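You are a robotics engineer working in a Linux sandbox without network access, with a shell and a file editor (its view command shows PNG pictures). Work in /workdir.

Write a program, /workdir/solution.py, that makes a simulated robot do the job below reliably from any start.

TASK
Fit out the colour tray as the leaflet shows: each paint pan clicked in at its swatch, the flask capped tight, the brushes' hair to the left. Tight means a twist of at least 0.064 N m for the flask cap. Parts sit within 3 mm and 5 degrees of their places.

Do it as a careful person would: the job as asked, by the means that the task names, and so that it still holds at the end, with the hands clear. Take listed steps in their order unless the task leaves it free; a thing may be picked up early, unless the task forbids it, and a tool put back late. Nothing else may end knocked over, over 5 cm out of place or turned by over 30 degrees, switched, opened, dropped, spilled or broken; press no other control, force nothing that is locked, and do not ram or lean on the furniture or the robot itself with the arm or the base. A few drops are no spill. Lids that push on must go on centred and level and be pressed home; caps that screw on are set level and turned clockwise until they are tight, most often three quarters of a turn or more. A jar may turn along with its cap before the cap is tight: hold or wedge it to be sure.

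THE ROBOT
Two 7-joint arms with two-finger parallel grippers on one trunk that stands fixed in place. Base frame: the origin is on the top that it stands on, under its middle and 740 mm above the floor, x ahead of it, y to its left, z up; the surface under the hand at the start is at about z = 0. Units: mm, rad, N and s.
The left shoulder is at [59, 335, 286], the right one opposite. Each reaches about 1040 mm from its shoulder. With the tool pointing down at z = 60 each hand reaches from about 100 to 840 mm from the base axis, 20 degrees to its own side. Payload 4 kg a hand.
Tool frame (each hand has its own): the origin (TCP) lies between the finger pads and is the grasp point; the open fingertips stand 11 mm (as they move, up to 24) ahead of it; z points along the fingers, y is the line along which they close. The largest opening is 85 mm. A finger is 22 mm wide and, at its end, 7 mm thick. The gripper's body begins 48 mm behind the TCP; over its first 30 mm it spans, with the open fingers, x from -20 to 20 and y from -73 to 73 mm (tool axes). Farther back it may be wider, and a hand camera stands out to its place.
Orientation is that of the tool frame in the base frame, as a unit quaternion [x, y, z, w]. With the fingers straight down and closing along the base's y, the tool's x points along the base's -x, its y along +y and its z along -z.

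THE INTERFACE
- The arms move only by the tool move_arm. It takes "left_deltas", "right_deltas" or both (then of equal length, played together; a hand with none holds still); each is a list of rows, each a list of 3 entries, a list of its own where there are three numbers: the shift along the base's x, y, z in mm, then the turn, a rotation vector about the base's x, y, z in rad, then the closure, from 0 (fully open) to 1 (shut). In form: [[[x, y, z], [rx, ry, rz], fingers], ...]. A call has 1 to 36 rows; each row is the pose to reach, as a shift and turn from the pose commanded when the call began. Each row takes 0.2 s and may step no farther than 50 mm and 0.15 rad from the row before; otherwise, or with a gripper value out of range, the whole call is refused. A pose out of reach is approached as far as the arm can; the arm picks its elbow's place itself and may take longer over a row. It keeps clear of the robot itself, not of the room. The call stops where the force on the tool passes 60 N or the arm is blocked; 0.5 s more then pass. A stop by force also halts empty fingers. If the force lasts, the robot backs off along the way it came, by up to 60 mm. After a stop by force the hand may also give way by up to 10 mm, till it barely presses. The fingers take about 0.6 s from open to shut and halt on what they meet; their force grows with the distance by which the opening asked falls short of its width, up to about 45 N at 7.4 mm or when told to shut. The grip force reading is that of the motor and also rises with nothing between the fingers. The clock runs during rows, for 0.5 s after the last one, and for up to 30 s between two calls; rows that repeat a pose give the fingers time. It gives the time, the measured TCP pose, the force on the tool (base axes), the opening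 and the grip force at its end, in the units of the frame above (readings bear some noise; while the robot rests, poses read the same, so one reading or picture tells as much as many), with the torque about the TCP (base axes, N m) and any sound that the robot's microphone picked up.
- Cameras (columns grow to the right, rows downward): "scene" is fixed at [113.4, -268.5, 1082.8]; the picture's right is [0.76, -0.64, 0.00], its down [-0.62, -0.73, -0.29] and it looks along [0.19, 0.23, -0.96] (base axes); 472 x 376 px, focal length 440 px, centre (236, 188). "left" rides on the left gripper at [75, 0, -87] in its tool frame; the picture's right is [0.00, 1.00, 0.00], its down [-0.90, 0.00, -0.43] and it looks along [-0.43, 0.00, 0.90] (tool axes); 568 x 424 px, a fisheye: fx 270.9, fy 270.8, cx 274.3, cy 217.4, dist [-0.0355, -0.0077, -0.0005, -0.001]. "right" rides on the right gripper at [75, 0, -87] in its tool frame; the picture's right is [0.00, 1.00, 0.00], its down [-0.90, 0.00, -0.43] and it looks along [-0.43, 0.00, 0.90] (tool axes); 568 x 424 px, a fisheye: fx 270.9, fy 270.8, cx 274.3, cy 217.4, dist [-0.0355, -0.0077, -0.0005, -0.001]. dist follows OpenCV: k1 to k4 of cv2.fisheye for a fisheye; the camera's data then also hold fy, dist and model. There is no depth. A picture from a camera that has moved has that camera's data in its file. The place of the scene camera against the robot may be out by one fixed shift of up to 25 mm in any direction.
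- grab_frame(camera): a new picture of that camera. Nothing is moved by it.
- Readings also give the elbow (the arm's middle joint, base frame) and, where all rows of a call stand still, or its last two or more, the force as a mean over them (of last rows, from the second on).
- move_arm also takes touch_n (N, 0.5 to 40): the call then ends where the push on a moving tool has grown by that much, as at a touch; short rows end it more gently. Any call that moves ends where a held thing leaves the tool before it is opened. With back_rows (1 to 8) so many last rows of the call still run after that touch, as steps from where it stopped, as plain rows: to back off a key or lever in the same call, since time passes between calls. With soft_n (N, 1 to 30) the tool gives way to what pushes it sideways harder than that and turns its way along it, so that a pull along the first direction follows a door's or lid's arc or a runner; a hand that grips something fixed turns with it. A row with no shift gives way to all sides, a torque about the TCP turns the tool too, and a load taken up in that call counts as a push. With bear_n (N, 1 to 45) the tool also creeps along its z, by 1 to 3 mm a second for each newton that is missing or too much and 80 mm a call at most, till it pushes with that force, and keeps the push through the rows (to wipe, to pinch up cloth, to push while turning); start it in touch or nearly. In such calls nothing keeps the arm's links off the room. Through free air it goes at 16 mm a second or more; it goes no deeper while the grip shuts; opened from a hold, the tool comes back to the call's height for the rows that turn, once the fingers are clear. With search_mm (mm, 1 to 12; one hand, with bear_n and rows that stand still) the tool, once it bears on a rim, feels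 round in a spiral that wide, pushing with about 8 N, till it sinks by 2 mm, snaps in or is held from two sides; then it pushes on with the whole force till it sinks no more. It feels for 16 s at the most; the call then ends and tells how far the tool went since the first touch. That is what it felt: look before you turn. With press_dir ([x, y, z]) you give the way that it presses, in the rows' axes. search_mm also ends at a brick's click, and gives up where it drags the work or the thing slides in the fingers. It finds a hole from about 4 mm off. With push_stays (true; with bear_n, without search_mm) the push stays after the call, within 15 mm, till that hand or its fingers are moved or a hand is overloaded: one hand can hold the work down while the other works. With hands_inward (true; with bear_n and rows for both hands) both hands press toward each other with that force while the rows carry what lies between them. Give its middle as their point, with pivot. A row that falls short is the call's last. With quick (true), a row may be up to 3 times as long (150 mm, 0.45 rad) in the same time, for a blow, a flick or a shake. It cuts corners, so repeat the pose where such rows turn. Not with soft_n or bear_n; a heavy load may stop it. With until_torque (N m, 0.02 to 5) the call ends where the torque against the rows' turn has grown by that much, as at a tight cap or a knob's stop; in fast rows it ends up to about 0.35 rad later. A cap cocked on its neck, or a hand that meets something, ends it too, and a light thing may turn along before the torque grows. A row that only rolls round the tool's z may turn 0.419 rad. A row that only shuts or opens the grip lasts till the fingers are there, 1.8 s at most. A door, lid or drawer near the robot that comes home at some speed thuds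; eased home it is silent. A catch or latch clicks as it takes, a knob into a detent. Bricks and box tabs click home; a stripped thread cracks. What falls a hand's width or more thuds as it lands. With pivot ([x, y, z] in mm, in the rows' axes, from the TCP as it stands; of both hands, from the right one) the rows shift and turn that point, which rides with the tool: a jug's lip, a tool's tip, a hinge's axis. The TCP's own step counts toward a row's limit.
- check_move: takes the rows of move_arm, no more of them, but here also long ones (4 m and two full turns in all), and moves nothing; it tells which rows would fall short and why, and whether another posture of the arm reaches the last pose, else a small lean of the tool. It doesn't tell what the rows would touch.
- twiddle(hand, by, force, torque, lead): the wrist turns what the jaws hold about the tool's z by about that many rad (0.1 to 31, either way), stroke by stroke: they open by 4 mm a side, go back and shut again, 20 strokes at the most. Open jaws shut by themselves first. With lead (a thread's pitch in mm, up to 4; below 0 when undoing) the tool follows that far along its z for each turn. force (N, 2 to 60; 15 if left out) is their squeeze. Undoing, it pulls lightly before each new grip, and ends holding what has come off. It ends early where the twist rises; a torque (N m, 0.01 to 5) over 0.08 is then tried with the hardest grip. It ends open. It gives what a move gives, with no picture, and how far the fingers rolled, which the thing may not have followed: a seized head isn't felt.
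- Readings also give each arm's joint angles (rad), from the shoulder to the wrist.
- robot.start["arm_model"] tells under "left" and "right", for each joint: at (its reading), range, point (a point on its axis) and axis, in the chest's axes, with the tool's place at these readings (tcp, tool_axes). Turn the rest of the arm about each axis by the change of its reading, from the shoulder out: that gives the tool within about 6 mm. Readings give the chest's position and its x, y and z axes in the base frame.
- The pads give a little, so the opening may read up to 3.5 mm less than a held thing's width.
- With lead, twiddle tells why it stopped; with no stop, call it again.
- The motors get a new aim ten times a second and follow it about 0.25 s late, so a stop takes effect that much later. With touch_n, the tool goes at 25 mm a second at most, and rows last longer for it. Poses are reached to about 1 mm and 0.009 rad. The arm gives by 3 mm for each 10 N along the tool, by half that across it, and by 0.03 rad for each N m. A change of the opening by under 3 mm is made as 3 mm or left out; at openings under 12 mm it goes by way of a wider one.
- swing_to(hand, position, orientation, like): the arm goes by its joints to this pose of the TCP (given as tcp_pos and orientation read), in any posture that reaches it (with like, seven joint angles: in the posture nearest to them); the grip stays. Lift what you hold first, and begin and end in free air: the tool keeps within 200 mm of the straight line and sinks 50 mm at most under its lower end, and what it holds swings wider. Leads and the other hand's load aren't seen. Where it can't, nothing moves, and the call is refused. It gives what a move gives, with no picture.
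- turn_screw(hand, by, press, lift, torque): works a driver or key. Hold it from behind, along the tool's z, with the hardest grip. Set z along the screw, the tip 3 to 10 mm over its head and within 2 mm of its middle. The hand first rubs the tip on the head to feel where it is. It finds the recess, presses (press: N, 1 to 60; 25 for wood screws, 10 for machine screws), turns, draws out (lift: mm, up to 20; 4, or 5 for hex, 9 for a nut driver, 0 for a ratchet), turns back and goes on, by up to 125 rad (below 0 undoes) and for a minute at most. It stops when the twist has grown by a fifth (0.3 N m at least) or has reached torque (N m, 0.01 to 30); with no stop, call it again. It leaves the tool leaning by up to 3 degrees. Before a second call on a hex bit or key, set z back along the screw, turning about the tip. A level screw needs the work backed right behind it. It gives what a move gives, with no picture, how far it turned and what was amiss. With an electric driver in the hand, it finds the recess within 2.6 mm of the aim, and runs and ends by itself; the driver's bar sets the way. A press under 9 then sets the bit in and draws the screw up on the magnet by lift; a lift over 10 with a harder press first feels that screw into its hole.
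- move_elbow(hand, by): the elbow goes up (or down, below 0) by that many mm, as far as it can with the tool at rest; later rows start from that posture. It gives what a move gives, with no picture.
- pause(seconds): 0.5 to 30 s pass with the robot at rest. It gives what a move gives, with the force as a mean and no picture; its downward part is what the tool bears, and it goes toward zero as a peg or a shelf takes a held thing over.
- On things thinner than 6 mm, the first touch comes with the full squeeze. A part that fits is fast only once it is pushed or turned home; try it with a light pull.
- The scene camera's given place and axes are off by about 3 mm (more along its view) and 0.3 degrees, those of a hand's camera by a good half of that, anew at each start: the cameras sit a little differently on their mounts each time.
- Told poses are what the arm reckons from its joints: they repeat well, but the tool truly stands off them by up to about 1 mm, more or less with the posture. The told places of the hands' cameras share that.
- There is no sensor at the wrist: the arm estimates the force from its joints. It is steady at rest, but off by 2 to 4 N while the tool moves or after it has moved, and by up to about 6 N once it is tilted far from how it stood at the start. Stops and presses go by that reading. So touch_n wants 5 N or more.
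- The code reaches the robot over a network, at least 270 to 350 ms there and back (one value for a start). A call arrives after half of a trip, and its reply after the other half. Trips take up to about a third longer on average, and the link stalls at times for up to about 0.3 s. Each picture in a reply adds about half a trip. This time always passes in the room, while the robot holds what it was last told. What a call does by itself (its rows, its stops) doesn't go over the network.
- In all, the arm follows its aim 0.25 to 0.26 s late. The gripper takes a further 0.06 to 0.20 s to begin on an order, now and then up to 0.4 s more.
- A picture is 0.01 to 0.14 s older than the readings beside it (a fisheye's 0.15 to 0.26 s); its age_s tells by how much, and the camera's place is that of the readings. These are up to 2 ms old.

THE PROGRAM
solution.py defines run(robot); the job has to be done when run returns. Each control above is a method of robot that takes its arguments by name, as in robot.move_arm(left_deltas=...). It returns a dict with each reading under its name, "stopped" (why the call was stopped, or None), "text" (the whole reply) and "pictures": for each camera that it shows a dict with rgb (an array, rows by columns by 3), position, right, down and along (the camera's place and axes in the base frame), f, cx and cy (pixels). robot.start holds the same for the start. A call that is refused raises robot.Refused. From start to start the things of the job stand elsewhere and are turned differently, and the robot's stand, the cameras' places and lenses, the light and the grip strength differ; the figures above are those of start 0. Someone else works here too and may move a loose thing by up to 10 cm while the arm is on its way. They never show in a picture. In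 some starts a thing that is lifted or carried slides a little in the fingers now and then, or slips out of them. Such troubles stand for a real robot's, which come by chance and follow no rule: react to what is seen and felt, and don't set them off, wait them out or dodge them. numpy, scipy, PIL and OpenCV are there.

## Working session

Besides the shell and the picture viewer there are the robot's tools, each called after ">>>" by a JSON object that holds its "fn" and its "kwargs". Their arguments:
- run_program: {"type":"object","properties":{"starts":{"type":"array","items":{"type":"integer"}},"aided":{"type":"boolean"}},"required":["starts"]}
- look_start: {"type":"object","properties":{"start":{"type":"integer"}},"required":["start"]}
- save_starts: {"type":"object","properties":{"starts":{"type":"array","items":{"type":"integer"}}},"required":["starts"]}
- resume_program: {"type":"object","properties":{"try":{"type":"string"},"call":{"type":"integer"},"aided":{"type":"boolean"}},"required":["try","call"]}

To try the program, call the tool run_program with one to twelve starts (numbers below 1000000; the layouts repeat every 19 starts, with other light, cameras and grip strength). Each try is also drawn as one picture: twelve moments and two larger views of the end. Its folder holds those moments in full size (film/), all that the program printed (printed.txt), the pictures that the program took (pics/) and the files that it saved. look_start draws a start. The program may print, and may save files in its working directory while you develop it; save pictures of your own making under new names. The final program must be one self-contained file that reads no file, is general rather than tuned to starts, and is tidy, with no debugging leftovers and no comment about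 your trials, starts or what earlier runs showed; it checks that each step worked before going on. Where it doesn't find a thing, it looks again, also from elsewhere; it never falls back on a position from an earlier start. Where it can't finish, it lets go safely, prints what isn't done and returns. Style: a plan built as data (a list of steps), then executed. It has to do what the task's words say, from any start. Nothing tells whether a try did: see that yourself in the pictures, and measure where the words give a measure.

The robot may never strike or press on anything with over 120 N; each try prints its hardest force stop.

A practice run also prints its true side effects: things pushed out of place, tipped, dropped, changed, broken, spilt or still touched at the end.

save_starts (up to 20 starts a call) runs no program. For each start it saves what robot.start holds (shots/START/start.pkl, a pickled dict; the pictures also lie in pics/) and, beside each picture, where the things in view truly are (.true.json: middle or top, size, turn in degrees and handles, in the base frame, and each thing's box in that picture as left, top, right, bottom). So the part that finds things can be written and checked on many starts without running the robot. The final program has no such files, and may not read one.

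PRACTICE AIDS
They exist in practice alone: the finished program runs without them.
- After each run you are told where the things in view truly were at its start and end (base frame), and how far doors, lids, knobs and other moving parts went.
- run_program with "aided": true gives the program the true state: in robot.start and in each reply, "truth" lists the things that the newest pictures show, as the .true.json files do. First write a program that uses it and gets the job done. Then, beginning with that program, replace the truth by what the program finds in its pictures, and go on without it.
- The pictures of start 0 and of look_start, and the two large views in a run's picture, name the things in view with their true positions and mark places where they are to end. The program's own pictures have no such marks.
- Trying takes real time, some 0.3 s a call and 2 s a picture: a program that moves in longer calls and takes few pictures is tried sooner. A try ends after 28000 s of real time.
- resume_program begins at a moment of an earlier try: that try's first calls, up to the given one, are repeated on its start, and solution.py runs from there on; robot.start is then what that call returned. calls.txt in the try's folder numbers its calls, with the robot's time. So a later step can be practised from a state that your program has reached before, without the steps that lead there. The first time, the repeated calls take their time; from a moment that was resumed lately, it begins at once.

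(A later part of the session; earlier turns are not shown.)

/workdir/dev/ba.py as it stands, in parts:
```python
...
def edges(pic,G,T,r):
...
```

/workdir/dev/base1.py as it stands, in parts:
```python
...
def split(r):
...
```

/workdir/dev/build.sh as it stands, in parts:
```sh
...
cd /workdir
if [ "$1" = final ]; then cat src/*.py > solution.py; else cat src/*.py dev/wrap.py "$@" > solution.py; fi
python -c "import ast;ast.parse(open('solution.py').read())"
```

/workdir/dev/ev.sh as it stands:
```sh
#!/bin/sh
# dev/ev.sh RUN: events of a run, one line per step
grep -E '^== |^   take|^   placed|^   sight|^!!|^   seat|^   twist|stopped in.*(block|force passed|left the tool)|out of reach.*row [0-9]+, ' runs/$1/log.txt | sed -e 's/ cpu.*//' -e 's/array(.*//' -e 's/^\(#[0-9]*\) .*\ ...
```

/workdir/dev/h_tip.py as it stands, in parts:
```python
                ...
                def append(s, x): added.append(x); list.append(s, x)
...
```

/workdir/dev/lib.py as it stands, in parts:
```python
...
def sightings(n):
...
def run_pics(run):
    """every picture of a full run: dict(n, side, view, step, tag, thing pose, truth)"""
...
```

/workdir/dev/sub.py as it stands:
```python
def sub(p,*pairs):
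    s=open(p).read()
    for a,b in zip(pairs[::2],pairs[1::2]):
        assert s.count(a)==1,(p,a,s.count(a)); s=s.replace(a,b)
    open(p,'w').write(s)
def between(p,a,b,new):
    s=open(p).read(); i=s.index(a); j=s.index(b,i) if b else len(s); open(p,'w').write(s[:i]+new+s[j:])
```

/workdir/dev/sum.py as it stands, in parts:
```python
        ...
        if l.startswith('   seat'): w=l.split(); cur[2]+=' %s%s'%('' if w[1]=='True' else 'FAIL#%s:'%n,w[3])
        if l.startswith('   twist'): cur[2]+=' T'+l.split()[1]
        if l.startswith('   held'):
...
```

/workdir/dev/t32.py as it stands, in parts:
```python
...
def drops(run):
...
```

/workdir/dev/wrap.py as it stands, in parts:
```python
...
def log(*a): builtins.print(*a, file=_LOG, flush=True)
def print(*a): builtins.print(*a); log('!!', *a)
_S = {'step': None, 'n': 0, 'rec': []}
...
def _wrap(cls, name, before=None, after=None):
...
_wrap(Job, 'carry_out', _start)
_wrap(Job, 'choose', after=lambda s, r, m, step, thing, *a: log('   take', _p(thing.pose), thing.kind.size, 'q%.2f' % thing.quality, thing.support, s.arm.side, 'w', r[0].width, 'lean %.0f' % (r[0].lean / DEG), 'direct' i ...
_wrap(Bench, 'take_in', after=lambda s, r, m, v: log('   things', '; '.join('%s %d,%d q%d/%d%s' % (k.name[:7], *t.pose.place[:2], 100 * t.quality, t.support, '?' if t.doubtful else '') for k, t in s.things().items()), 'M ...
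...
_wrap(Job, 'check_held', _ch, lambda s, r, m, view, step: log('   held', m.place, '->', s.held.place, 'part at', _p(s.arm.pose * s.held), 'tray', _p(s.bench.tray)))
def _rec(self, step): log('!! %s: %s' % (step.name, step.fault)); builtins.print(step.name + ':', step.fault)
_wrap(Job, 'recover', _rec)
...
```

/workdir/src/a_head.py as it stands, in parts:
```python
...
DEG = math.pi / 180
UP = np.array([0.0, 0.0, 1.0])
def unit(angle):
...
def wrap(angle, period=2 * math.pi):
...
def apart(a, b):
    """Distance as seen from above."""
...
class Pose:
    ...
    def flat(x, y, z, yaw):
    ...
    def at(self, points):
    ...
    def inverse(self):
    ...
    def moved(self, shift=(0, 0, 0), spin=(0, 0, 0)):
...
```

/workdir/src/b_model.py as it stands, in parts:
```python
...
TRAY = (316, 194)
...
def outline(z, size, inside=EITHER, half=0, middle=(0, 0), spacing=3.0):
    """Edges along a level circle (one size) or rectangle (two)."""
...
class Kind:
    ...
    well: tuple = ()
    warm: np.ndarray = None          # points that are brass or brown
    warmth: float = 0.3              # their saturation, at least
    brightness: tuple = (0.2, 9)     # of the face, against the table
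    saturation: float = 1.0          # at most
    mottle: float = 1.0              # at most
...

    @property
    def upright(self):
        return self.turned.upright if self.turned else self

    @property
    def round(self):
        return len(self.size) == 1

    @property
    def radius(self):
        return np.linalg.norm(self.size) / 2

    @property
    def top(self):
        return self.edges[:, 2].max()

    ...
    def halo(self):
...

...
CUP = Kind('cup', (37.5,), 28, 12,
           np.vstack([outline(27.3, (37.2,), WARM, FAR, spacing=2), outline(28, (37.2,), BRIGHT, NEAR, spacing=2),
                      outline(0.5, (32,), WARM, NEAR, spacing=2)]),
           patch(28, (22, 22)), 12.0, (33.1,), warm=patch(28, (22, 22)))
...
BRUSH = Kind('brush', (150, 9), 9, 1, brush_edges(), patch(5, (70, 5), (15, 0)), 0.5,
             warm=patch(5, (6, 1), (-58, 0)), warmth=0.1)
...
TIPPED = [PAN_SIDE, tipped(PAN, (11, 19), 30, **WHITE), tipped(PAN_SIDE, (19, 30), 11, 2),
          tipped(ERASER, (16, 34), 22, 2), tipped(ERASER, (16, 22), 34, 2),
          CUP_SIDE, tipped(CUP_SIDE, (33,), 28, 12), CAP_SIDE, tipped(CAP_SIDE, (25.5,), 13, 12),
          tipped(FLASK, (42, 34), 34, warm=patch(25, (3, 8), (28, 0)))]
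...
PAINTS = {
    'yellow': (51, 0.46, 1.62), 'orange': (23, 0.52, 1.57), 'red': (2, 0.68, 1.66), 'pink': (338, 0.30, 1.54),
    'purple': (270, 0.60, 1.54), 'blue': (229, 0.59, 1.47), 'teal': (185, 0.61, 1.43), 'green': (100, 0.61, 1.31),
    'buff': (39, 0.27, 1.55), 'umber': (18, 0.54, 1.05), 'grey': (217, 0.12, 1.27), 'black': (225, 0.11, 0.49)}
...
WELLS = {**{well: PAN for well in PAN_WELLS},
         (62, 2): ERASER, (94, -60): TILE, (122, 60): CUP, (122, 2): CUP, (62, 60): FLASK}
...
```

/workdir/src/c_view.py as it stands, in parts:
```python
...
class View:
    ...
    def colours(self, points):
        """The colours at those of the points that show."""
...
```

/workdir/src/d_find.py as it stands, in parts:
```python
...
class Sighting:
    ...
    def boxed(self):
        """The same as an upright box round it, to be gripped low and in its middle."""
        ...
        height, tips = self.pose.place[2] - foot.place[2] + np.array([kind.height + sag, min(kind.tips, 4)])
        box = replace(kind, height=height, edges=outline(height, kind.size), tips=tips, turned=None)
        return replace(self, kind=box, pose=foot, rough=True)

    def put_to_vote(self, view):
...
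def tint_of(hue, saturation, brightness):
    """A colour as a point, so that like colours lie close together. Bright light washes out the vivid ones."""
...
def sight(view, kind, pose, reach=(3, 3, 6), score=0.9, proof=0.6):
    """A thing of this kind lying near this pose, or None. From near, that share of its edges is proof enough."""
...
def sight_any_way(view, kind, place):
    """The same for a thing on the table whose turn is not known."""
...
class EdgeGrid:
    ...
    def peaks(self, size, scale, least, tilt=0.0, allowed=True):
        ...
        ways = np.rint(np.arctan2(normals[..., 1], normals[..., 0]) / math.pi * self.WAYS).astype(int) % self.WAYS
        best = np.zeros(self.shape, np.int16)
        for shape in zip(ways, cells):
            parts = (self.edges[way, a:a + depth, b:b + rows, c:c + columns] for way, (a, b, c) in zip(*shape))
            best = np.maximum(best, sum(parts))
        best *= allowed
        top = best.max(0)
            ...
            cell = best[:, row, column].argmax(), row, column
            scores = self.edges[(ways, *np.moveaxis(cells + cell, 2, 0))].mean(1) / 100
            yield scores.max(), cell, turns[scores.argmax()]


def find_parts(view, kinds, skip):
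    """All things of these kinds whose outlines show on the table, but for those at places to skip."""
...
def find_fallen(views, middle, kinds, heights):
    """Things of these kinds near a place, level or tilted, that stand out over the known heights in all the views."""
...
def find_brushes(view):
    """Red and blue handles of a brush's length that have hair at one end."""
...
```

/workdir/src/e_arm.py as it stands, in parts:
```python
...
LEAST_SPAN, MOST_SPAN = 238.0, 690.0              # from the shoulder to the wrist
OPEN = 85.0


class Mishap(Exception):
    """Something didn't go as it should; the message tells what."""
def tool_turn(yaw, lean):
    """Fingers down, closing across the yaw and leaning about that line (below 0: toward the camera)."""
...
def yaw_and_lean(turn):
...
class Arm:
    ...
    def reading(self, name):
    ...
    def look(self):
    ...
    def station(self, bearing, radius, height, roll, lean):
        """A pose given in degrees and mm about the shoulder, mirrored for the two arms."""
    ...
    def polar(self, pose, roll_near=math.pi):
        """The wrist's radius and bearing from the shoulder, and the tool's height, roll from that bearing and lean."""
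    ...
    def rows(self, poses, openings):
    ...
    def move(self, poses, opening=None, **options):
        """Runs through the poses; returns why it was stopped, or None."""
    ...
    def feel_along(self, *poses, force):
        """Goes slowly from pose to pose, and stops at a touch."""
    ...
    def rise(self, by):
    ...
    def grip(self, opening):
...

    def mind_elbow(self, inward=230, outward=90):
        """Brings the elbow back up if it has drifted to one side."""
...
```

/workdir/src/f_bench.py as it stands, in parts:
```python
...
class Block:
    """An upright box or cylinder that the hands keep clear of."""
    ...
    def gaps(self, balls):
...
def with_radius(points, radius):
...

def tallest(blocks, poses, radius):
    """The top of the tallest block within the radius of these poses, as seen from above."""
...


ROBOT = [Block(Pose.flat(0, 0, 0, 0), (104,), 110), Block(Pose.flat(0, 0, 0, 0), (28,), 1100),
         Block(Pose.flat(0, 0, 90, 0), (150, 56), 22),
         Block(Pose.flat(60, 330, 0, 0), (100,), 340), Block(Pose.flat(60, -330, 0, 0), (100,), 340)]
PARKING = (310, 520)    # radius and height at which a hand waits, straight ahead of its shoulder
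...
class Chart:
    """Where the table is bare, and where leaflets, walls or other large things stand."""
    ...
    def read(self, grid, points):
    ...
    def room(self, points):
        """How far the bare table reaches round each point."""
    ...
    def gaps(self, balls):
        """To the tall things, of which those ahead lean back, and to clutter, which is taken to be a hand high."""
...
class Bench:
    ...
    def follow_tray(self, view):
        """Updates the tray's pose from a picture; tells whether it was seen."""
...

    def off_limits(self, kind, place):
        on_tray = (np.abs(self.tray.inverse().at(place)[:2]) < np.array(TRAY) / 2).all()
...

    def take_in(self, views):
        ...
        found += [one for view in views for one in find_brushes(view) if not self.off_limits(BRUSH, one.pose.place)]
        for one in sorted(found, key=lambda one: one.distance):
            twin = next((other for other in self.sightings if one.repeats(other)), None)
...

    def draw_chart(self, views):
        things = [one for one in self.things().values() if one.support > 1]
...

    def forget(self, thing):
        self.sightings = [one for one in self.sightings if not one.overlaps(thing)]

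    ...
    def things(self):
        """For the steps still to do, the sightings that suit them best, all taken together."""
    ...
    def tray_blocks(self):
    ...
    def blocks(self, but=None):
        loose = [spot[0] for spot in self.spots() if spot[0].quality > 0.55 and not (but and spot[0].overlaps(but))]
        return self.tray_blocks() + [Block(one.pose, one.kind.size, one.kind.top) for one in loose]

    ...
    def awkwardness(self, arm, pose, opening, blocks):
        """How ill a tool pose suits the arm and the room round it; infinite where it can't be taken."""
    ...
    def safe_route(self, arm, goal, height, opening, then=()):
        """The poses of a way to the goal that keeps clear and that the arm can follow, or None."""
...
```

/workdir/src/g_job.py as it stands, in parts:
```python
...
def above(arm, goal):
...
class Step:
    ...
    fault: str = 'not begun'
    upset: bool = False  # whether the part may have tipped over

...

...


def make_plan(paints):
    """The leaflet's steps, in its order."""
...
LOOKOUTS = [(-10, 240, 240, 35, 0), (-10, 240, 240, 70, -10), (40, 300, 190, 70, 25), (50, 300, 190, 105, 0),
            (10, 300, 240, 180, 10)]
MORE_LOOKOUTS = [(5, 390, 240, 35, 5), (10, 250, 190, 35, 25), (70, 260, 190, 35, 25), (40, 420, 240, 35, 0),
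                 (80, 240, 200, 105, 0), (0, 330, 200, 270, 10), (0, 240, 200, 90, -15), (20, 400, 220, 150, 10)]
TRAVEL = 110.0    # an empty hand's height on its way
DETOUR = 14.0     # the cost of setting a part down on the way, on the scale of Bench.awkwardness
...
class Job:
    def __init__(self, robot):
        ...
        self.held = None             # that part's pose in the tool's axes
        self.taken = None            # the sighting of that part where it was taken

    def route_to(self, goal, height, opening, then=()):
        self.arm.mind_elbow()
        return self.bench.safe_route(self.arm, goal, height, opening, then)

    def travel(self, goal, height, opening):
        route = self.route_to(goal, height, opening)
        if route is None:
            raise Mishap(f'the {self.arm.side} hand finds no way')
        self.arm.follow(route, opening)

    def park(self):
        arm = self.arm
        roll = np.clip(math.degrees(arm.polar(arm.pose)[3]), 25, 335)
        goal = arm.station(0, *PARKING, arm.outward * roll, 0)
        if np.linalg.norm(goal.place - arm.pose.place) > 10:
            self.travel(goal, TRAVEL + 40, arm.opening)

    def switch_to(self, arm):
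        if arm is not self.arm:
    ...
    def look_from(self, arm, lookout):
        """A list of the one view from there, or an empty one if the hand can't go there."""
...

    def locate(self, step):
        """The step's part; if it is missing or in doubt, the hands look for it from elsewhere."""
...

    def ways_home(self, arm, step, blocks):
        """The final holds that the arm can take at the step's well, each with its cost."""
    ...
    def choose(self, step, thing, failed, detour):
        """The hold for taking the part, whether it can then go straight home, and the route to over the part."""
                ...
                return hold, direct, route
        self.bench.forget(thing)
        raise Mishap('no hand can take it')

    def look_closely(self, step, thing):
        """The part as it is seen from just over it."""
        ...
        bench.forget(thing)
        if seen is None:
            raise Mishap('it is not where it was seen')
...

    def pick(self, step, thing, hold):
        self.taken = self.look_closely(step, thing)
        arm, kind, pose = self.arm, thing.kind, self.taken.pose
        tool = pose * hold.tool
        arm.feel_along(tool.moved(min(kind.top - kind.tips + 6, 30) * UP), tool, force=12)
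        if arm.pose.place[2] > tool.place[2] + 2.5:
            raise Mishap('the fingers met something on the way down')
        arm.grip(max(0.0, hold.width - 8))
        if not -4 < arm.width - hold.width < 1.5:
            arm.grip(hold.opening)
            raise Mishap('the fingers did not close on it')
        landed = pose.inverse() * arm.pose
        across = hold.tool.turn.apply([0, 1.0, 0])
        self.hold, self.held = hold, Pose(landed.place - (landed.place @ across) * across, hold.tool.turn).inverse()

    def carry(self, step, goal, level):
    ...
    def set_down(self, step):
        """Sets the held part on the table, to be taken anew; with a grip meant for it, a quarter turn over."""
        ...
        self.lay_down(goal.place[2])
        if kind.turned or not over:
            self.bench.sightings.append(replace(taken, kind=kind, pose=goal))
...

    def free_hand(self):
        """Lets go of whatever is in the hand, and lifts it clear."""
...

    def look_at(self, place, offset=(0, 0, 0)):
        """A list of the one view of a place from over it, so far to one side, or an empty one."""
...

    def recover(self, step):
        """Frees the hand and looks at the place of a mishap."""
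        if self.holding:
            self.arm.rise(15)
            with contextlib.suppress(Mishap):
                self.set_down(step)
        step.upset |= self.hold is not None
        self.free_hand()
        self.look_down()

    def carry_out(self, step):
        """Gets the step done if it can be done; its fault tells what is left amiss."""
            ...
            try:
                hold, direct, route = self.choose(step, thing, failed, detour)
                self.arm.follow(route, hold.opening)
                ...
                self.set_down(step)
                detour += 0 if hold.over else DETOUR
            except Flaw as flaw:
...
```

```bash
cd /workdir && python - <<'E'
exec(open('dev/sub.py').read())
between('src/f_bench.py',"def tallest(blocks","ROBOT = [",'''def heights(blocks, points, radius):
    """For each point, the top of the tallest block within the radius, as seen from above."""
    return np.max([(block.gaps(with_radius(points * [1, 1, 0] + block.pose.place[2] * UP, radius)) < 0)
                   * (block.pose.place[2] + block.height) for block in blocks], axis=0)


def tallest(blocks, poses, radius):
    return heights(blocks, np.array([pose.place for pose in poses]), radius).max()


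def blocks_of(sightings):
    return [Block(one.pose, one.kind.size, one.kind.top) for one in sightings]


''')
between('src/f_bench.py',"    def off_limits(","        for one in sorted(found, key=lambda one: one.distance)",'''    def off_limits(self, place):
        on_tray = (np.abs(self.tray.inverse().at(place)[:2]) < np.array(TRAY) / 2).all()
        return on_tray or not -100 < place[0] < 680

    def take_in(self, views):
        """Adds the loose things that these pictures show, and lets the pictures vote on all known ones."""
        kinds = {step.kind for step in self.plan if not step.done} - {BRUSH}
        found = [one for view in views for one in find_parts(view, kinds, self.off_limits)]
        found += [one for view in views for one in find_brushes(view) if not self.off_limits(one.pose.place)]
''')
between('src/f_bench.py',"    def draw_chart(","    def forget(",'''    def likeliest_fallen(self, step, views, place):
        """The step's part as pictures from several sides show it near a place, however it lies, or None."""
        def known(points):
            return np.maximum(heights(blocks, points, 2), 100 * (self.chart.read(self.chart.to_clutter, points) < 0))

        def merit(one):
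            like_a_well = any(apart(one.pose.place, self.tray.at([*well, 0])) < 5 for well in WELLS)
            return one.score - 0.25 * like_a_well - (0 if one.kind.turned else step.off_colour(one))

        blocks = self.tray_blocks() + ROBOT + blocks_of(one for other, one in self.things().items() if other is not step)
        for view in views:
            table = view.colours(self.tray.at(outline(0, np.add(TRAY, 60), spacing=10)[:, :3]))
            view.grey = np.median(table, 0) + 1 if len(table) > 20 else view.grey
        found = find_fallen(views, place, step.kinds, known)
        return max((one for one in found if merit(one) > 0.5), key=merit, default=None)

    def take_in_fallen(self, step, views, place):
        """Adds the step's part: as one that rests on the table in some way if it does, or else roughly."""
        rough = self.likeliest_fallen(step, views, place)
        if rough is None:
            return
        rough = rough.boxed()
        rough.votes, resting = [1.0] * 4, []
        if rough.pose.place[2] < 6 and not self.off_limits(rough.pose.place):
            resting = [sight(view, BRUSH, Pose.flat(*rough.pose.place[:2], 0, rough.pose.yaw), (12, 12, 3))
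                       for view in views[:2]] if step.kind is BRUSH else [
                sight_any_way(view, kind, rough.pose.place) for kind in step.kinds for view in views[:2]]
        resting = list(filter(None, resting))
        for one, view in itertools.product(resting, views):
            one.put_to_vote(view)
        best = max((one for one in resting if one.quality > 0.68), default=rough,
                   key=lambda one: one.quality + 0.15 * (one.kind is step.kind))
        if step.colour and best.kind is not step.kind:
            best.tint = tint_of(*step.colour)
        self.sightings = [one for one in self.sightings if apart(one.pose.place, best.pose.place) > 15] + [best]

    def draw_chart(self, views):
        self.chart = Chart(views, self.tray_blocks() + blocks_of(one for one in self.things().values() if one.support > 1))

''')
sub('src/f_bench.py',"return self.tray_blocks() + [Block(one.pose, one.kind.size, one.kind.top) for one in loose]","return self.tray_blocks() + blocks_of(loose)")
between('src/g_job.py',"    upset: bool = False","def make_plan",'''
    @property
    def kinds(self):
        return [self.kind] + [kind for kind in TIPPED if kind.name == self.kind.name]

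    def off_colour(self, sighting):
        return 0.5 * math.tanh(8 * ((sighting.tint - tint_of(*self.colour)) ** 2).sum()) if self.colour else 0.0

    def likeness(self, sighting):
        return sighting.quality - self.off_colour(sighting) if sighting.kind.name == self.kind.name else 0.0


''')
between('src/b_model.py',"    @property\n    def upright","    @property\n    def round","")
sub('src/e_arm.py',"    def mind_elbow(self,",'''    @property
    def twisted(self):
        """Whether the upper arm has spun half round, as it may when it passes the upright."""
        return abs(self.reading('joint angles')[2]) > 95 * DEG

    def swing_to(self, pose):
        """Goes by the joints, into the posture in which the arm waits."""
        like = [0, 0.05, 0, 1.1, 0, 2.0, float(self.reading('joint angles')[6])]
        with contextlib.suppress(self.robot.Refused):
            self.reply = self.robot.swing_to(hand=self.side, position=list(pose.place),
                                             orientation=list(pose.turn.as_quat()), like=like)

    def mind_elbow(self,''')
between('src/g_job.py',"    def route_to(self, goal","    def switch_to",'''    def route_to(self, goal, height, opening, then=()):
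        if self.arm.twisted and not self.hold:
            self.park()
        self.arm.mind_elbow()
        return self.bench.safe_route(self.arm, goal, height, opening, then)

    def park(self):
        """Takes the hand up and out of the way, where there is room to untwist the arm."""
        arm = self.arm
        roll = np.clip(math.degrees(arm.polar(arm.pose)[3]), 25, 335)
        goal = arm.station(0, *PARKING, arm.outward * roll, 0)
        if np.linalg.norm(goal.place - arm.pose.place) > 10:
            arm.mind_elbow()
            arm.move(self.bench.safe_route(arm, goal, TRAVEL + 40, arm.opening) or arm.route(goal, 300))
        if arm.twisted and arm.pose.place[2] > 300:
            arm.swing_to(goal)

''')
sub('src/g_job.py',"""        self.taken = None            # the sighting of that part where it was taken
""","""        self.taken = None            # the sighting of that part where it was taken
        self.mishaps = {}            # where the last one with such a part was, by its kind and colour
""")
between('src/g_job.py',"    def locate(self, step):","    def ways_home",'''    def look_at(self, place, offset):
        """A list of the one view of a place from over it, so far to one side, or an empty one."""
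        arm, eye, ways = self.arm, place * [1, 1, 0] + offset + 260 * UP, []
        for spin, spare in itertools.product(np.radians(range(-135, 181, 45)), np.radians([-12, 0, 12])):
            yaw = yaw_and_lean(arm.pose.turn)[0] + spin
            turn = tool_turn(yaw, 4 * DEG + spare + math.atan2(unit(yaw) @ offset, eye[2]))
            pose = Pose(eye - turn.apply(CAMERA), turn)
            roll = abs(arm.polar(pose)[3] - arm.polar(arm.pose)[3])
            ways.append((self.bench.awkwardness(arm, pose, OPEN, []) + roll + 8 * abs(spare), pose))
        for cost, pose in sorted(ways, key=lambda way: way[0])[:4]:
            route = self.route_to(pose, TRAVEL, OPEN) if cost < 15 else None
            if route:
                arm.move(route, OPEN)
                return [arm.look()]
        return []

    def search(self, step, place):
        """Looks at a place from all sides for the step's part, which may have tipped over or lie on something."""
        views = []
        for arm in sorted(self.arms, key=lambda arm: apart(arm.shoulder, place) - 250 * (arm is self.arm)):
            if len(views) < 4:
                self.switch_to(arm)
                for offset in (0 * UP, *(80 * unit(degrees * DEG) for degrees in range(45, 360, 90))):
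                    views += self.look_at(place, offset)
        if views:
            self.bench.follow_tray(views[0])
            self.bench.take_in(views)
            self.bench.take_in_fallen(step, views, place)

    def places_to_search(self, step):
        """At the last mishap with such a part, and round about."""
        middle = self.mishaps.get((step.kind, step.colour))
        places = [] if middle is None else [middle, *(middle + 170 * unit(k * math.pi / 3) for k in range(6))]
        return [place for place in places if self.bench.chart.room(place[None])[0] > -40]

    def locate(self, step):
        """The step's part; if it is missing or in doubt, the hands look for it from elsewhere."""
        places, lookouts, checks = self.places_to_search(step), None, 3
        while True:
            thing = self.bench.things().get(step)
            if thing and not (thing.doubtful and checks):
                return thing
            if places and not thing:
                self.search(step, places.pop(0))
                continue
            if lookouts is None:
                lookouts = [(arm, lookout) for arm in self.arms for lookout in MORE_LOOKOUTS + LOOKOUTS
                            if self.bench.awkwardness(arm, arm.station(*lookout), OPEN, []) < 6]
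            if not lookouts:
                raise Mishap('it was not found')
            if thing:
                checks -= 1
                lookouts.sort(key=lambda way: apart(way[0].station(*way[1]).at([75, 0, 220]), thing.pose.place))
            else:
                lookouts.sort(key=lambda way: way[0] is not self.arm)
            self.bench.take_in(self.look_from(*lookouts.pop(0)))

''')
s=open('src/g_job.py').read(); i=s.rindex("    def look_at(self"); j=s.index("    def carry_out(")
open('src/g_job.py','w').write(s[:i]+'''    def recover(self, step):
        """Frees the hand, and searches the place of a mishap unless the part could be set down."""
        if self.holding:
            self.arm.rise(15)
            with contextlib.suppress(Mishap):
                return self.set_down(step)
        self.mishaps[step.kind, step.colour] = place = self.arm.pose.at([0, 0, 20])
        self.free_hand()
        self.search(step, place)

'''+s[j:])
between('src/g_job.py',"        if kind.turned or not over:","    def free_hand",'''        if taken.rough or (over and not kind.turned):
            self.search(step, goal.place)
        else:
            self.bench.sightings.append(replace(taken, kind=kind, pose=goal))

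''')
between('src/g_job.py',"    def pick(self, step","        landed = pose",'''    def pick(self, step, thing, hold):
        self.bench.forget(thing)
        self.taken = thing if thing.rough else self.look_closely(step, thing)
        arm, kind, pose = self.arm, thing.kind, self.taken.pose
        tool = pose * hold.tool
        arm.feel_along(tool.moved(min(kind.top - kind.tips + 6, 30) * UP), tool, force=12)
        if above(arm, tool) > (6 if thing.rough else 2.5):
            raise Mishap('the fingers met something on the way down')
        arm.grip(0.0 if thing.rough else max(0.0, hold.width - 8))
        if thing.rough and arm.width > 5:
            hold = replace(hold, width=arm.width)
        if not -4 < arm.width - hold.width < 1.5:
            arm.grip(hold.opening)
            raise Mishap('the fingers did not close on it')
''')
sub('src/g_job.py',"""        bench.forget(thing)
        if seen is None:""","""        if seen is None:""","self.choose(step, thing, failed, detour)","self.choose(step, thing, failed, 0 if thing.rough else detour)",
"detour += 0 if hold.over else DETOUR","detour += 0 if hold.over or thing.rough else DETOUR")
sub('src/e_arm.py',"OPEN = 85.0\n","OPEN = 85.0\nCAMERA = (75, 0, -87)                             # in the tool's axes\n")
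E
cat > dev/t36.py <<'E'
exec(open('dev/t32.py').read())
cv2.setNumThreads(1)
for run in sys.argv[1:]:
    vs=[p['view'] for p in run_pics(run) if p['step'] is None]; R=drops(run)
    B=Bench(); B.tray=R[0]['tray']; B.plan=make_plan(list(PAINTS)); t=time.process_time(); B.take_in(vs); B.draw_chart(vs); print('survey %.1f'%(time.process_time()-t),len(B.things()))
    for s in B.plan[:3]: B.forget(B.things()[s]); s.done=True
    for r in R:
        step=next(s for s in B.plan if s.name==r['name']); th=B.things().get(step); t=time.process_time()
        if step.kind is CUP: th=min((x for s,x in B.things().items() if s.kind is CUP),key=lambda x:-min(apart(x.pose.place,b.pose.place) for b in r['blocks']))
        if th: B.forget(th)
        B.take_in(r['views']); reg=B.things().get(step); n=list(B.sightings); B.take_in_fallen(step,r['views'],r['target']); x=B.sightings[-1]
        f=lambda x: x and '%s %s %s q%.2f/%d%s'%(_p(x.pose),x.kind.size,'h%.0f tips%.0f'%(x.kind.height,x.kind.tips) if x.rough else '',x.quality,x.support,' ROUGH' if x.rough else '')
        _p=lambda p:'%s %.0f'%(p.place.round(),p.yaw/DEG); tr=r['truth']
        print(run[-1],r['name'],'%.0fs'%(time.process_time()-t),tr and (tr['centre'],tr['yaw'],tr['tilt']),'| reg',reg and '%.2f'%step.likeness(reg),'| fallen',f(x) if x not in n else None,'OK' if B.things().get(step) is x else 'other',flush=True)
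E
(timeout 570 python dev/t36.py 020_start4 > v/o1.txt 2>&1 & timeout 570 python dev/t36.py 020_start9 > v/o2.txt 2>&1; wait); cat v/o1.txt v/o2.txt | sed -e 's/\.0\([],)]\)/\1/g' -e 's/  */ /g'
```

```text
survey 8.5 20
4 purple pan 8s ([373, -127, 25], -51, 0) | reg None | fallen [ 374. -128. 16.] 127 (19, 30) h11 tips4 q0.92/4 ROUGH OK
4 blue pan 8s ([400, -30, 31], -53, 0) | reg None | fallen [402. -32. 22.] 127 (19, 30) h11 tips4 q0.99/4 ROUGH OK
4 teal pan 8s ([272, 38, 6], -41, 0) | reg 1.11 | fallen [274. 36. 0.] 140 (19, 30) q1.02/5 OK
4 green pan 8s ([284, 114, 6], -15, 0) | reg 0.99 | fallen [286. 112. 0.] 165 (19, 30) q0.93/5 OK
4 eraser 8s ([299, -163, 27], 129, 0) | reg None | fallen [ 301. -165. 17.] 126 (22, 34) h16 tips4 q0.88/4 ROUGH OK
4 mixing tile 30s ([333, -327, 49], 70, 28) | reg None | fallen [ 332. -330. 17.] 72 (100, 48) h56 tips24 q0.87/4 ROUGH OK
4 back cup 8s ([381, -227, 33], 100, 0) | reg 1.10 | fallen [ 381. -228. 17.] 0 (33,) h28 tips4 q1.11/4 ROUGH OK
4 flask cap 8s None | reg None | fallen [351. -70. 16.] 0 (25.5,) h13 tips3 q1.03/4 ROUGH OK
4 red brush 9s ([449, -250, 5], -90, 10) | reg 0.58 | fallen [ 444. -250. 0.] -90 (150, 9) q0.85/4 OK
4 blue brush 11s ([442, -151, 23], -8, 62) | reg 0.77 | fallen [ 463. -153. 0.] 173 (150, 9) h40 tips16 q0.82/4 ROUGH OK
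survey 10.4 20
9 pink pan 8s ([351, 117, 6], -158, 0) | reg 1.12 | fallen [350. 116. 0.] 22 (19, 30) q1.07/5 OK
9 purple pan 8s ([408, -139, 25], -55, 180) | reg None | fallen [ 408. -139. 19.] 127 (19, 30) h11 tips3 q0.96/4 ROUGH OK
9 teal pan 8s ([214, -140, 10], 111, 90) | reg None | fallen [ 214. -140. 0.] 115 (11, 30) q1.12/5 OK
9 umber pan 9s None | reg None | fallen [128. 1. 0.] 131 (19, 30) q1.11/5 OK
9 black pan 9s None | reg None | fallen [407. -14. 16.] 106 (19, 30) h11 tips4 q0.88/4 ROUGH OK
9 mixing tile 30s ([326, -118, 27], -82, 0) | reg None | fallen [ 325. -118. 8.] 98 (100, 48) h35 tips14 q0.80/4 ROUGH OK
9 back cup 9s ([377, -300, 17], -4, 84) | reg 1.13 | fallen [ 379. -335. 0.] 0 (37.5,) q0.71/5 OK
9 flask 10s ([308, 0, 45], 41, 0) | reg None | fallen [303. 7. 15.] 37 (34, 34) h56 tips11 q0.89/4 ROUGH OK
9 flask cap 6s None | reg 1.16 | fallen [ 305. -305. 0.] 0 (25.5,) q1.00/4 OK
9 blue brush 10s ([449, 208, 5], -53, 11) | reg 1.09 | fallen [450. 209. 0.] -52 (150, 9) q1.12/5 OK
```

```bash
cd /workdir && python - <<'E'
exec(open('dev/sub.py').read())
sub('src/d_find.py',"""        best = np.zeros(self.shape, np.int16)
        for shape in zip(ways, cells):
            parts = (self.edges[way, a:a + depth, b:b + rows, c:c + columns] for way, (a, b, c) in zip(*shape))
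            best = np.maximum(best, sum(parts))
""","""        handicaps = (15 * len(ring) * np.linalg.norm(turns.apply(UP)[:, :2], axis=1)).astype(np.int16)
        best = np.zeros(self.shape, np.int16)
        for handicap, *shape in zip(handicaps, ways, cells):
            parts = (self.edges[way, a:a + depth, b:b + rows, c:c + columns] for way, (a, b, c) in zip(*shape))
            best = np.maximum(best, sum(parts) - handicap)
""","""            scores = self.edges[(ways, *np.moveaxis(cells + cell, 2, 0))].mean(1) / 100
            yield scores.max(), cell, turns[scores.argmax()]
""","""            sums = self.edges[(ways, *np.moveaxis(cells + cell, 2, 0))].sum(1) - handicaps
            yield sums.max() / (100 * len(ring)), cell, turns[sums.argmax()]
""","""        box = replace(kind, height=height, edges=outline(height, kind.size), tips=tips, turned=None)
""","""        size = tuple(length + 6 for length in kind.size)
        box = replace(kind, size=size, height=height, edges=outline(height, size), tips=tips, turned=None)
""")
sub('dev/wrap.py',"def _rec(self, step):","""_wrap(Bench, 'likeliest_fallen', after=lambda s, r, m, step, views, place: log('   fallen', len(views), 'views at', place, r and (_p(r.pose), r.kind.size, r.kind.height, '%.2f' % r.score, 'tilt %.0f' % math.degrees(math.acos(min(1, r.pose.turn.apply(UP)[2]))))))
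def _rec(self, step):""","'q%.2f' % thing.quality, thing.support,","'q%.2f%s' % (thing.quality, 'R' * thing.rough), thing.support,")
sub('dev/sum.py',"        if l.startswith('   twist')","        if l.startswith('   fallen'): cur[2]+=' F'+('-' if l.endswith('None') else '')\n        if ' swing_to' in l: cur[2]+=' UNTW'\n        if 'leant' in l: cur[2]+=' LEANT#'+n\n        if l.startswith('   twist')")
E
sed -i 's/\^   placed|/^   placed|^   fallen|/' dev/ev.sh
cat > dev/h_slip.py <<'E'

_follow = Arm.follow
def _slip_follow(arm, route, opening=None):
    step = _S['step']
    if step and step.name in _SLIPS and arm.opening < arm.width - 2:
        back = _SLIPS.pop(step.name); goal = route[-1].place
        k = next((k for k, p in enumerate(route) if apart(p.place, goal) < back and k > 2), len(route) - 2)
        k = min(k, len(route) - 2); poses = route[:k + 2][:36]; w = arm.width + 12
        arm.reply = arm.robot.move_arm(**{f'{arm.side}_deltas': arm.rows(poses, [arm.opening] * (len(poses) - 2) + [w, w])}); arm.opening = w
        log('   dropped'); raise Mishap('test drop')
    return _follow(arm, route, opening)
Arm.follow = _slip_follow
_SLIPS = {}
_real_run = _run
def _run(robot):
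    import os
    n = int(os.getcwd().split('start')[-1])
    _SLIPS.update(_CASES.get(n, {}))
    _real_run(robot)
_CASES = {22: {'red pan': 60, 'teal pan': 70, 'buff pan': 25, 'eraser': 70, 'mixing tile': 70, 'front cup': 55, 'flask cap': 45, 'red brush': 90},
          29: {'orange pan': 45, 'blue pan': 40, 'grey pan': 130, 'back cup': 100, 'flask': 100, 'flask cap': 120, 'blue brush': 40}}
E
dev/build.sh dev/h_slip.py; sed -i "s/^    for s in B.plan\[:3\]/    R=[r for r in R if r['name'] in ('flask','mixing tile','blue brush')]\n&/" dev/t36.py; (timeout 570 python dev/t36.py 020_start4 > v/o1.txt 2>&1 & timeout 570 python dev/t36.py 020_start9 > v/o2.txt 2>&1; wait); cat v/o1.txt v/o2.txt | sed -e 's/\.0\([],)]\)/\1/g' -e 's/  */ /g'; timeout 300 python dev/t19.py 3 2>&1 | tail -3
```

```text
survey 8.7 20
4 mixing tile 25s ([333, -327, 49], 70, 28) | reg None | fallen [ 332. -330. 17.] 72 (106, 54) h56 tips24 q0.81/4 ROUGH OK
4 blue brush 10s ([442, -151, 23], -8, 62) | reg None | fallen [ 463. -153. 0.] 173 (156, 15) h40 tips16 q0.79/4 ROUGH OK
survey 9.5 20
9 mixing tile 24s ([326, -118, 27], -82, 0) | reg None | fallen [ 326. -117. 16.] 98 (106, 54) h15 tips4 q0.79/4 ROUGH OK
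9 flask 8s ([308, 0, 45], 41, 0) | reg None | fallen [309. 0. 16.] 45 (40, 40) h42 tips4 q0.86/4 ROUGH OK
9 blue brush 9s ([449, 208, 5], -53, 11) | reg 1.09 | fallen [450. 209. 0.] -52 (150, 9) q1.12/5 OK
3 9s+12s rows 1173 yellow(294,318)l aw2.8 | orange(198,339)l 23°->(340,340) | orange(340,340)l | pink p(263,224)r | blue p(111,128)r | teal p(183,258)r 16°->(140,100) | teal p(140,100)r | buff p(198,149)r | back c(285,-331)r 8°->(340,-320) | back c(340,-320)r | front (219,-234)l | flask(152,-155)l | flask (151,-243)l 16°->(200,-180) | flask (200,-180)l | red br?(523,20)l | blue b(482,20)l
```

```bash
cd /workdir && ls && wc -l src/* solution.py && cat dev/build.sh && cat dev/h_slip.py && cat dev/wrap.py
```

```text
ba009.pkl
dev
pics
runs
shots
solution.py
src
start0
tools.py
v
    71 src/a_head.py
   156 src/b_model.py
   125 src/c_view.py
   249 src/d_find.py
   211 src/e_arm.py
   264 src/f_bench.py
   577 src/g_job.py
  1749 solution.py
  3402 total
#!/bin/sh
# dev/build.sh [extra files]: solution.py with logging;  dev/build.sh final: without
cd /workdir
if [ "$1" = final ]; then cat src/*.py > solution.py; else cat src/*.py dev/wrap.py "$@" > solution.py; fi
python -c "import ast;ast.parse(open('solution.py').read())"

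_follow = Arm.follow
def _slip_follow(arm, route, opening=None):
    step = _S['step']
    if step and step.name in _SLIPS and arm.opening < arm.width - 2:
        back = _SLIPS.pop(step.name); goal = route[-1].place
        k = next((k for k, p in enumerate(route) if apart(p.place, goal) < back and k > 2), len(route) - 2)
        k = min(k, len(route) - 2); poses = route[:k + 2][:36]; w = arm.width + 12
        arm.reply = arm.robot.move_arm(**{f'{arm.side}_deltas': arm.rows(poses, [arm.opening] * (len(poses) - 2) + [w, w])}); arm.opening = w
        log('   dropped'); raise Mishap('test drop')
    return _follow(arm, route, opening)
Arm.follow = _slip_follow
_SLIPS = {}
_real_run = _run
def _run(robot):
    import os
    n = int(os.getcwd().split('start')[-1])
    _SLIPS.update(_CASES.get(n, {}))
    _real_run(robot)
_CASES = {22: {'red pan': 60, 'teal pan': 70, 'buff pan': 25, 'eraser': 70, 'mixing tile': 70, 'front cup': 55, 'flask cap': 45, 'red brush': 90},
          29: {'orange pan': 45, 'blue pan': 40, 'grey pan': 130, 'back cup': 100, 'flask': 100, 'flask cap': 120, 'blue brush': 40}}


# ======== development logging
import builtins, time as _time, pickle as _pickle
_LOG = open('log.txt', 'w'); np.set_printoptions(precision=1, suppress=True, linewidth=250)
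def log(*a): builtins.print(*a, file=_LOG, flush=True)
def print(*a): builtins.print(*a); log('!!', *a)
_S = {'step': None, 'n': 0, 'rec': []}
class _Robot:
    def __init__(s, r): s.r = r; s.start = r.start; s.Refused = r.Refused
    def __getattr__(s, name):
        def call(**kw):
            r = getattr(s.r, name)(**kw); _S['n'] += 1
            side = next((k.split('_')[0] for k in kw if k.endswith('_deltas')), kw.get('hand', kw.get('camera')))
            if name == 'grab_frame':
                st = _S['step']; key = st.name.split()[0] if st and st.colour else st.kind.name if st else 'tray'
                tr = [(t['name'][:8], t['centre'], t['yaw'], t['tilt']) for t in r.get('truth', []) if key in t['name'] or 'tray' in t['name']]
                log(f"#{_S['n']} pic {side}", tr or ''); _S['pic'] = r['pictures'][side]; _S['truth'] = r.get('truth'); return r
            if name == 'check_move':
                if 'fall short' in r['text']: log(f"#{_S['n']} check", r['text'][:200])
                return r
            rows = kw.get(side + '_deltas', [])
            extra = [l[:160] for l in r['text'].split('\n') if not l.startswith(('left_', 'right_', 'chest', 'time_s', 'stopped')) and 'joints allow' not in l]
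            yl = np.degrees(yaw_and_lean(Rot.from_quat(r[side + '_orientation'])))
            log(f"#{_S['n']} {r['time_s']:.1f} {side[0]} {'' if name == 'move_arm' else name}{len(rows)}", {k: v for k, v in kw.items() if not k.endswith('_deltas')} or '', np.array(r[side + '_tcp_pos']), yl, 'w', r[side + '_gripper_width'], 'F', np.array(r[side + '_force']), 'Mz', r[side + '_moment'][2], (r['stopped'] or '')[:150].replace('the force on the tool changed by as much as was asked', 'touch').split('; the commanded')[0], extra or '', 'q', np.degrees(r[side + '_joint angles']).astype(int))
            return r
        return call
def _wrap(cls, name, before=None, after=None):
    f = getattr(cls, name)
    def g(self, *a, **k):
        m = before(self, *a) if before else None
        r = f(self, *a, **k)
        if after: after(self, r, m, *a)
        return r
    setattr(cls, name, g)
def _p(p): return '%s %.1f' % (p.place, p.yaw / DEG)
def _start(self, step): _S['step'] = step; log('==', step.name, 'cpu %.0f' % _time.process_time())
_wrap(Job, 'carry_out', _start)
_wrap(Job, 'choose', after=lambda s, r, m, step, thing, *a: log('   take', _p(thing.pose), thing.kind.size, 'q%.2f%s' % (thing.quality, 'R' * thing.rough), thing.support, s.arm.side, 'w', r[0].width, 'lean %.0f' % (r[0].lean / DEG), 'direct' if r[1] else 'staged'))
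_wrap(Bench, 'take_in', after=lambda s, r, m, v: log('   things', '; '.join('%s %d,%d q%d/%d%s' % (k.name[:7], *t.pose.place[:2], 100 * t.quality, t.support, '?' if t.doubtful else '') for k, t in s.things().items()), 'MISSING', [k.name for k in s.plan if not k.done and k not in s.things()]))
def _seat(f):
    def g(arm, goal):
        r = f(arm, goal); log('   seat', r, 'above %.1f' % (_S['above'])); return r
    return g
lay_in, click_in, screw_on = map(_seat, (lay_in, click_in, screw_on))
_twist = twist_held
def twist_held(arm):
    r = _twist(arm); log('   twist %.3f' % r); return r
_wrap(Job, 'survey', after=lambda s, r, m: log('   mounts', [a.mount for a in s.arms], _p(s.bench.tray)))
def _ch(s, view, step):
    _S['rec'].append(dict(n=_S['n'], pic=_S['pic'], truth=_S['truth'], step=step.name, kind=step.kind.name, mount=s.arm.mount, width=s.arm.width, hw=s.hold.width, tool=(s.arm.pose.place, s.arm.pose.turn.as_quat()), held=(s.held.place, s.held.turn.as_quat()), tray=(s.bench.tray.place, s.bench.tray.yaw)))
    return s.held
_wrap(Job, 'check_held', _ch, lambda s, r, m, view, step: log('   held', m.place, '->', s.held.place, 'part at', _p(s.arm.pose * s.held), 'tray', _p(s.bench.tray)))
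_wrap(Bench, 'likeliest_fallen', after=lambda s, r, m, step, views, place: log('   fallen', len(views), 'views at', place, r and (_p(r.pose), r.kind.size, r.kind.height, '%.2f' % r.score, 'tilt %.0f' % math.degrees(math.acos(min(1, r.pose.turn.apply(UP)[2]))))))
def _rec(self, step): log('!! %s: %s' % (step.name, step.fault)); builtins.print(step.name + ':', step.fault)
_wrap(Job, 'recover', _rec)
def _route(s, r, m, goal, height, vias=()):
    if len(vias): log('   vias', [np.round(v * [1, 1 / DEG, 1, 1 / DEG, 1 / DEG]) for v in vias])
_wrap(Arm, 'route', after=_route)
_refit = refit_tray
def refit_tray(view, pose, filled):
    f = _refit(view, pose, filled); _S['fit'] = f; return f
_wrap(Bench, 'follow_tray', after=lambda s, r, m, v: log('   tray', r, _S['fit'] and 'share %.2f seen %.2f dz %.1f' % (_S['fit'].share, _S['fit'].seen, _S['fit'].pose.place[2])))
_sight = sight
def sight(view, kind, pose, reach=(3, 3, 6), score=0.9, proof=0.6):
    r = _sight(view, kind, pose, reach, score, proof)
    if reach[0] == 7: log('   sight', r and (_p(r.pose), 'share %.2f' % r.share, np.round(r.tint * 100)))
    return r
_run = run
def run(robot):
    try: _run(_Robot(robot))
    finally: _pickle.dump(_S['rec'], open('held.pkl', 'wb')); log('cpu %.0f' % _time.process_time())
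_above = above
def above(arm, goal):
    _S['above'] = _above(arm, goal); return _S['above']
```

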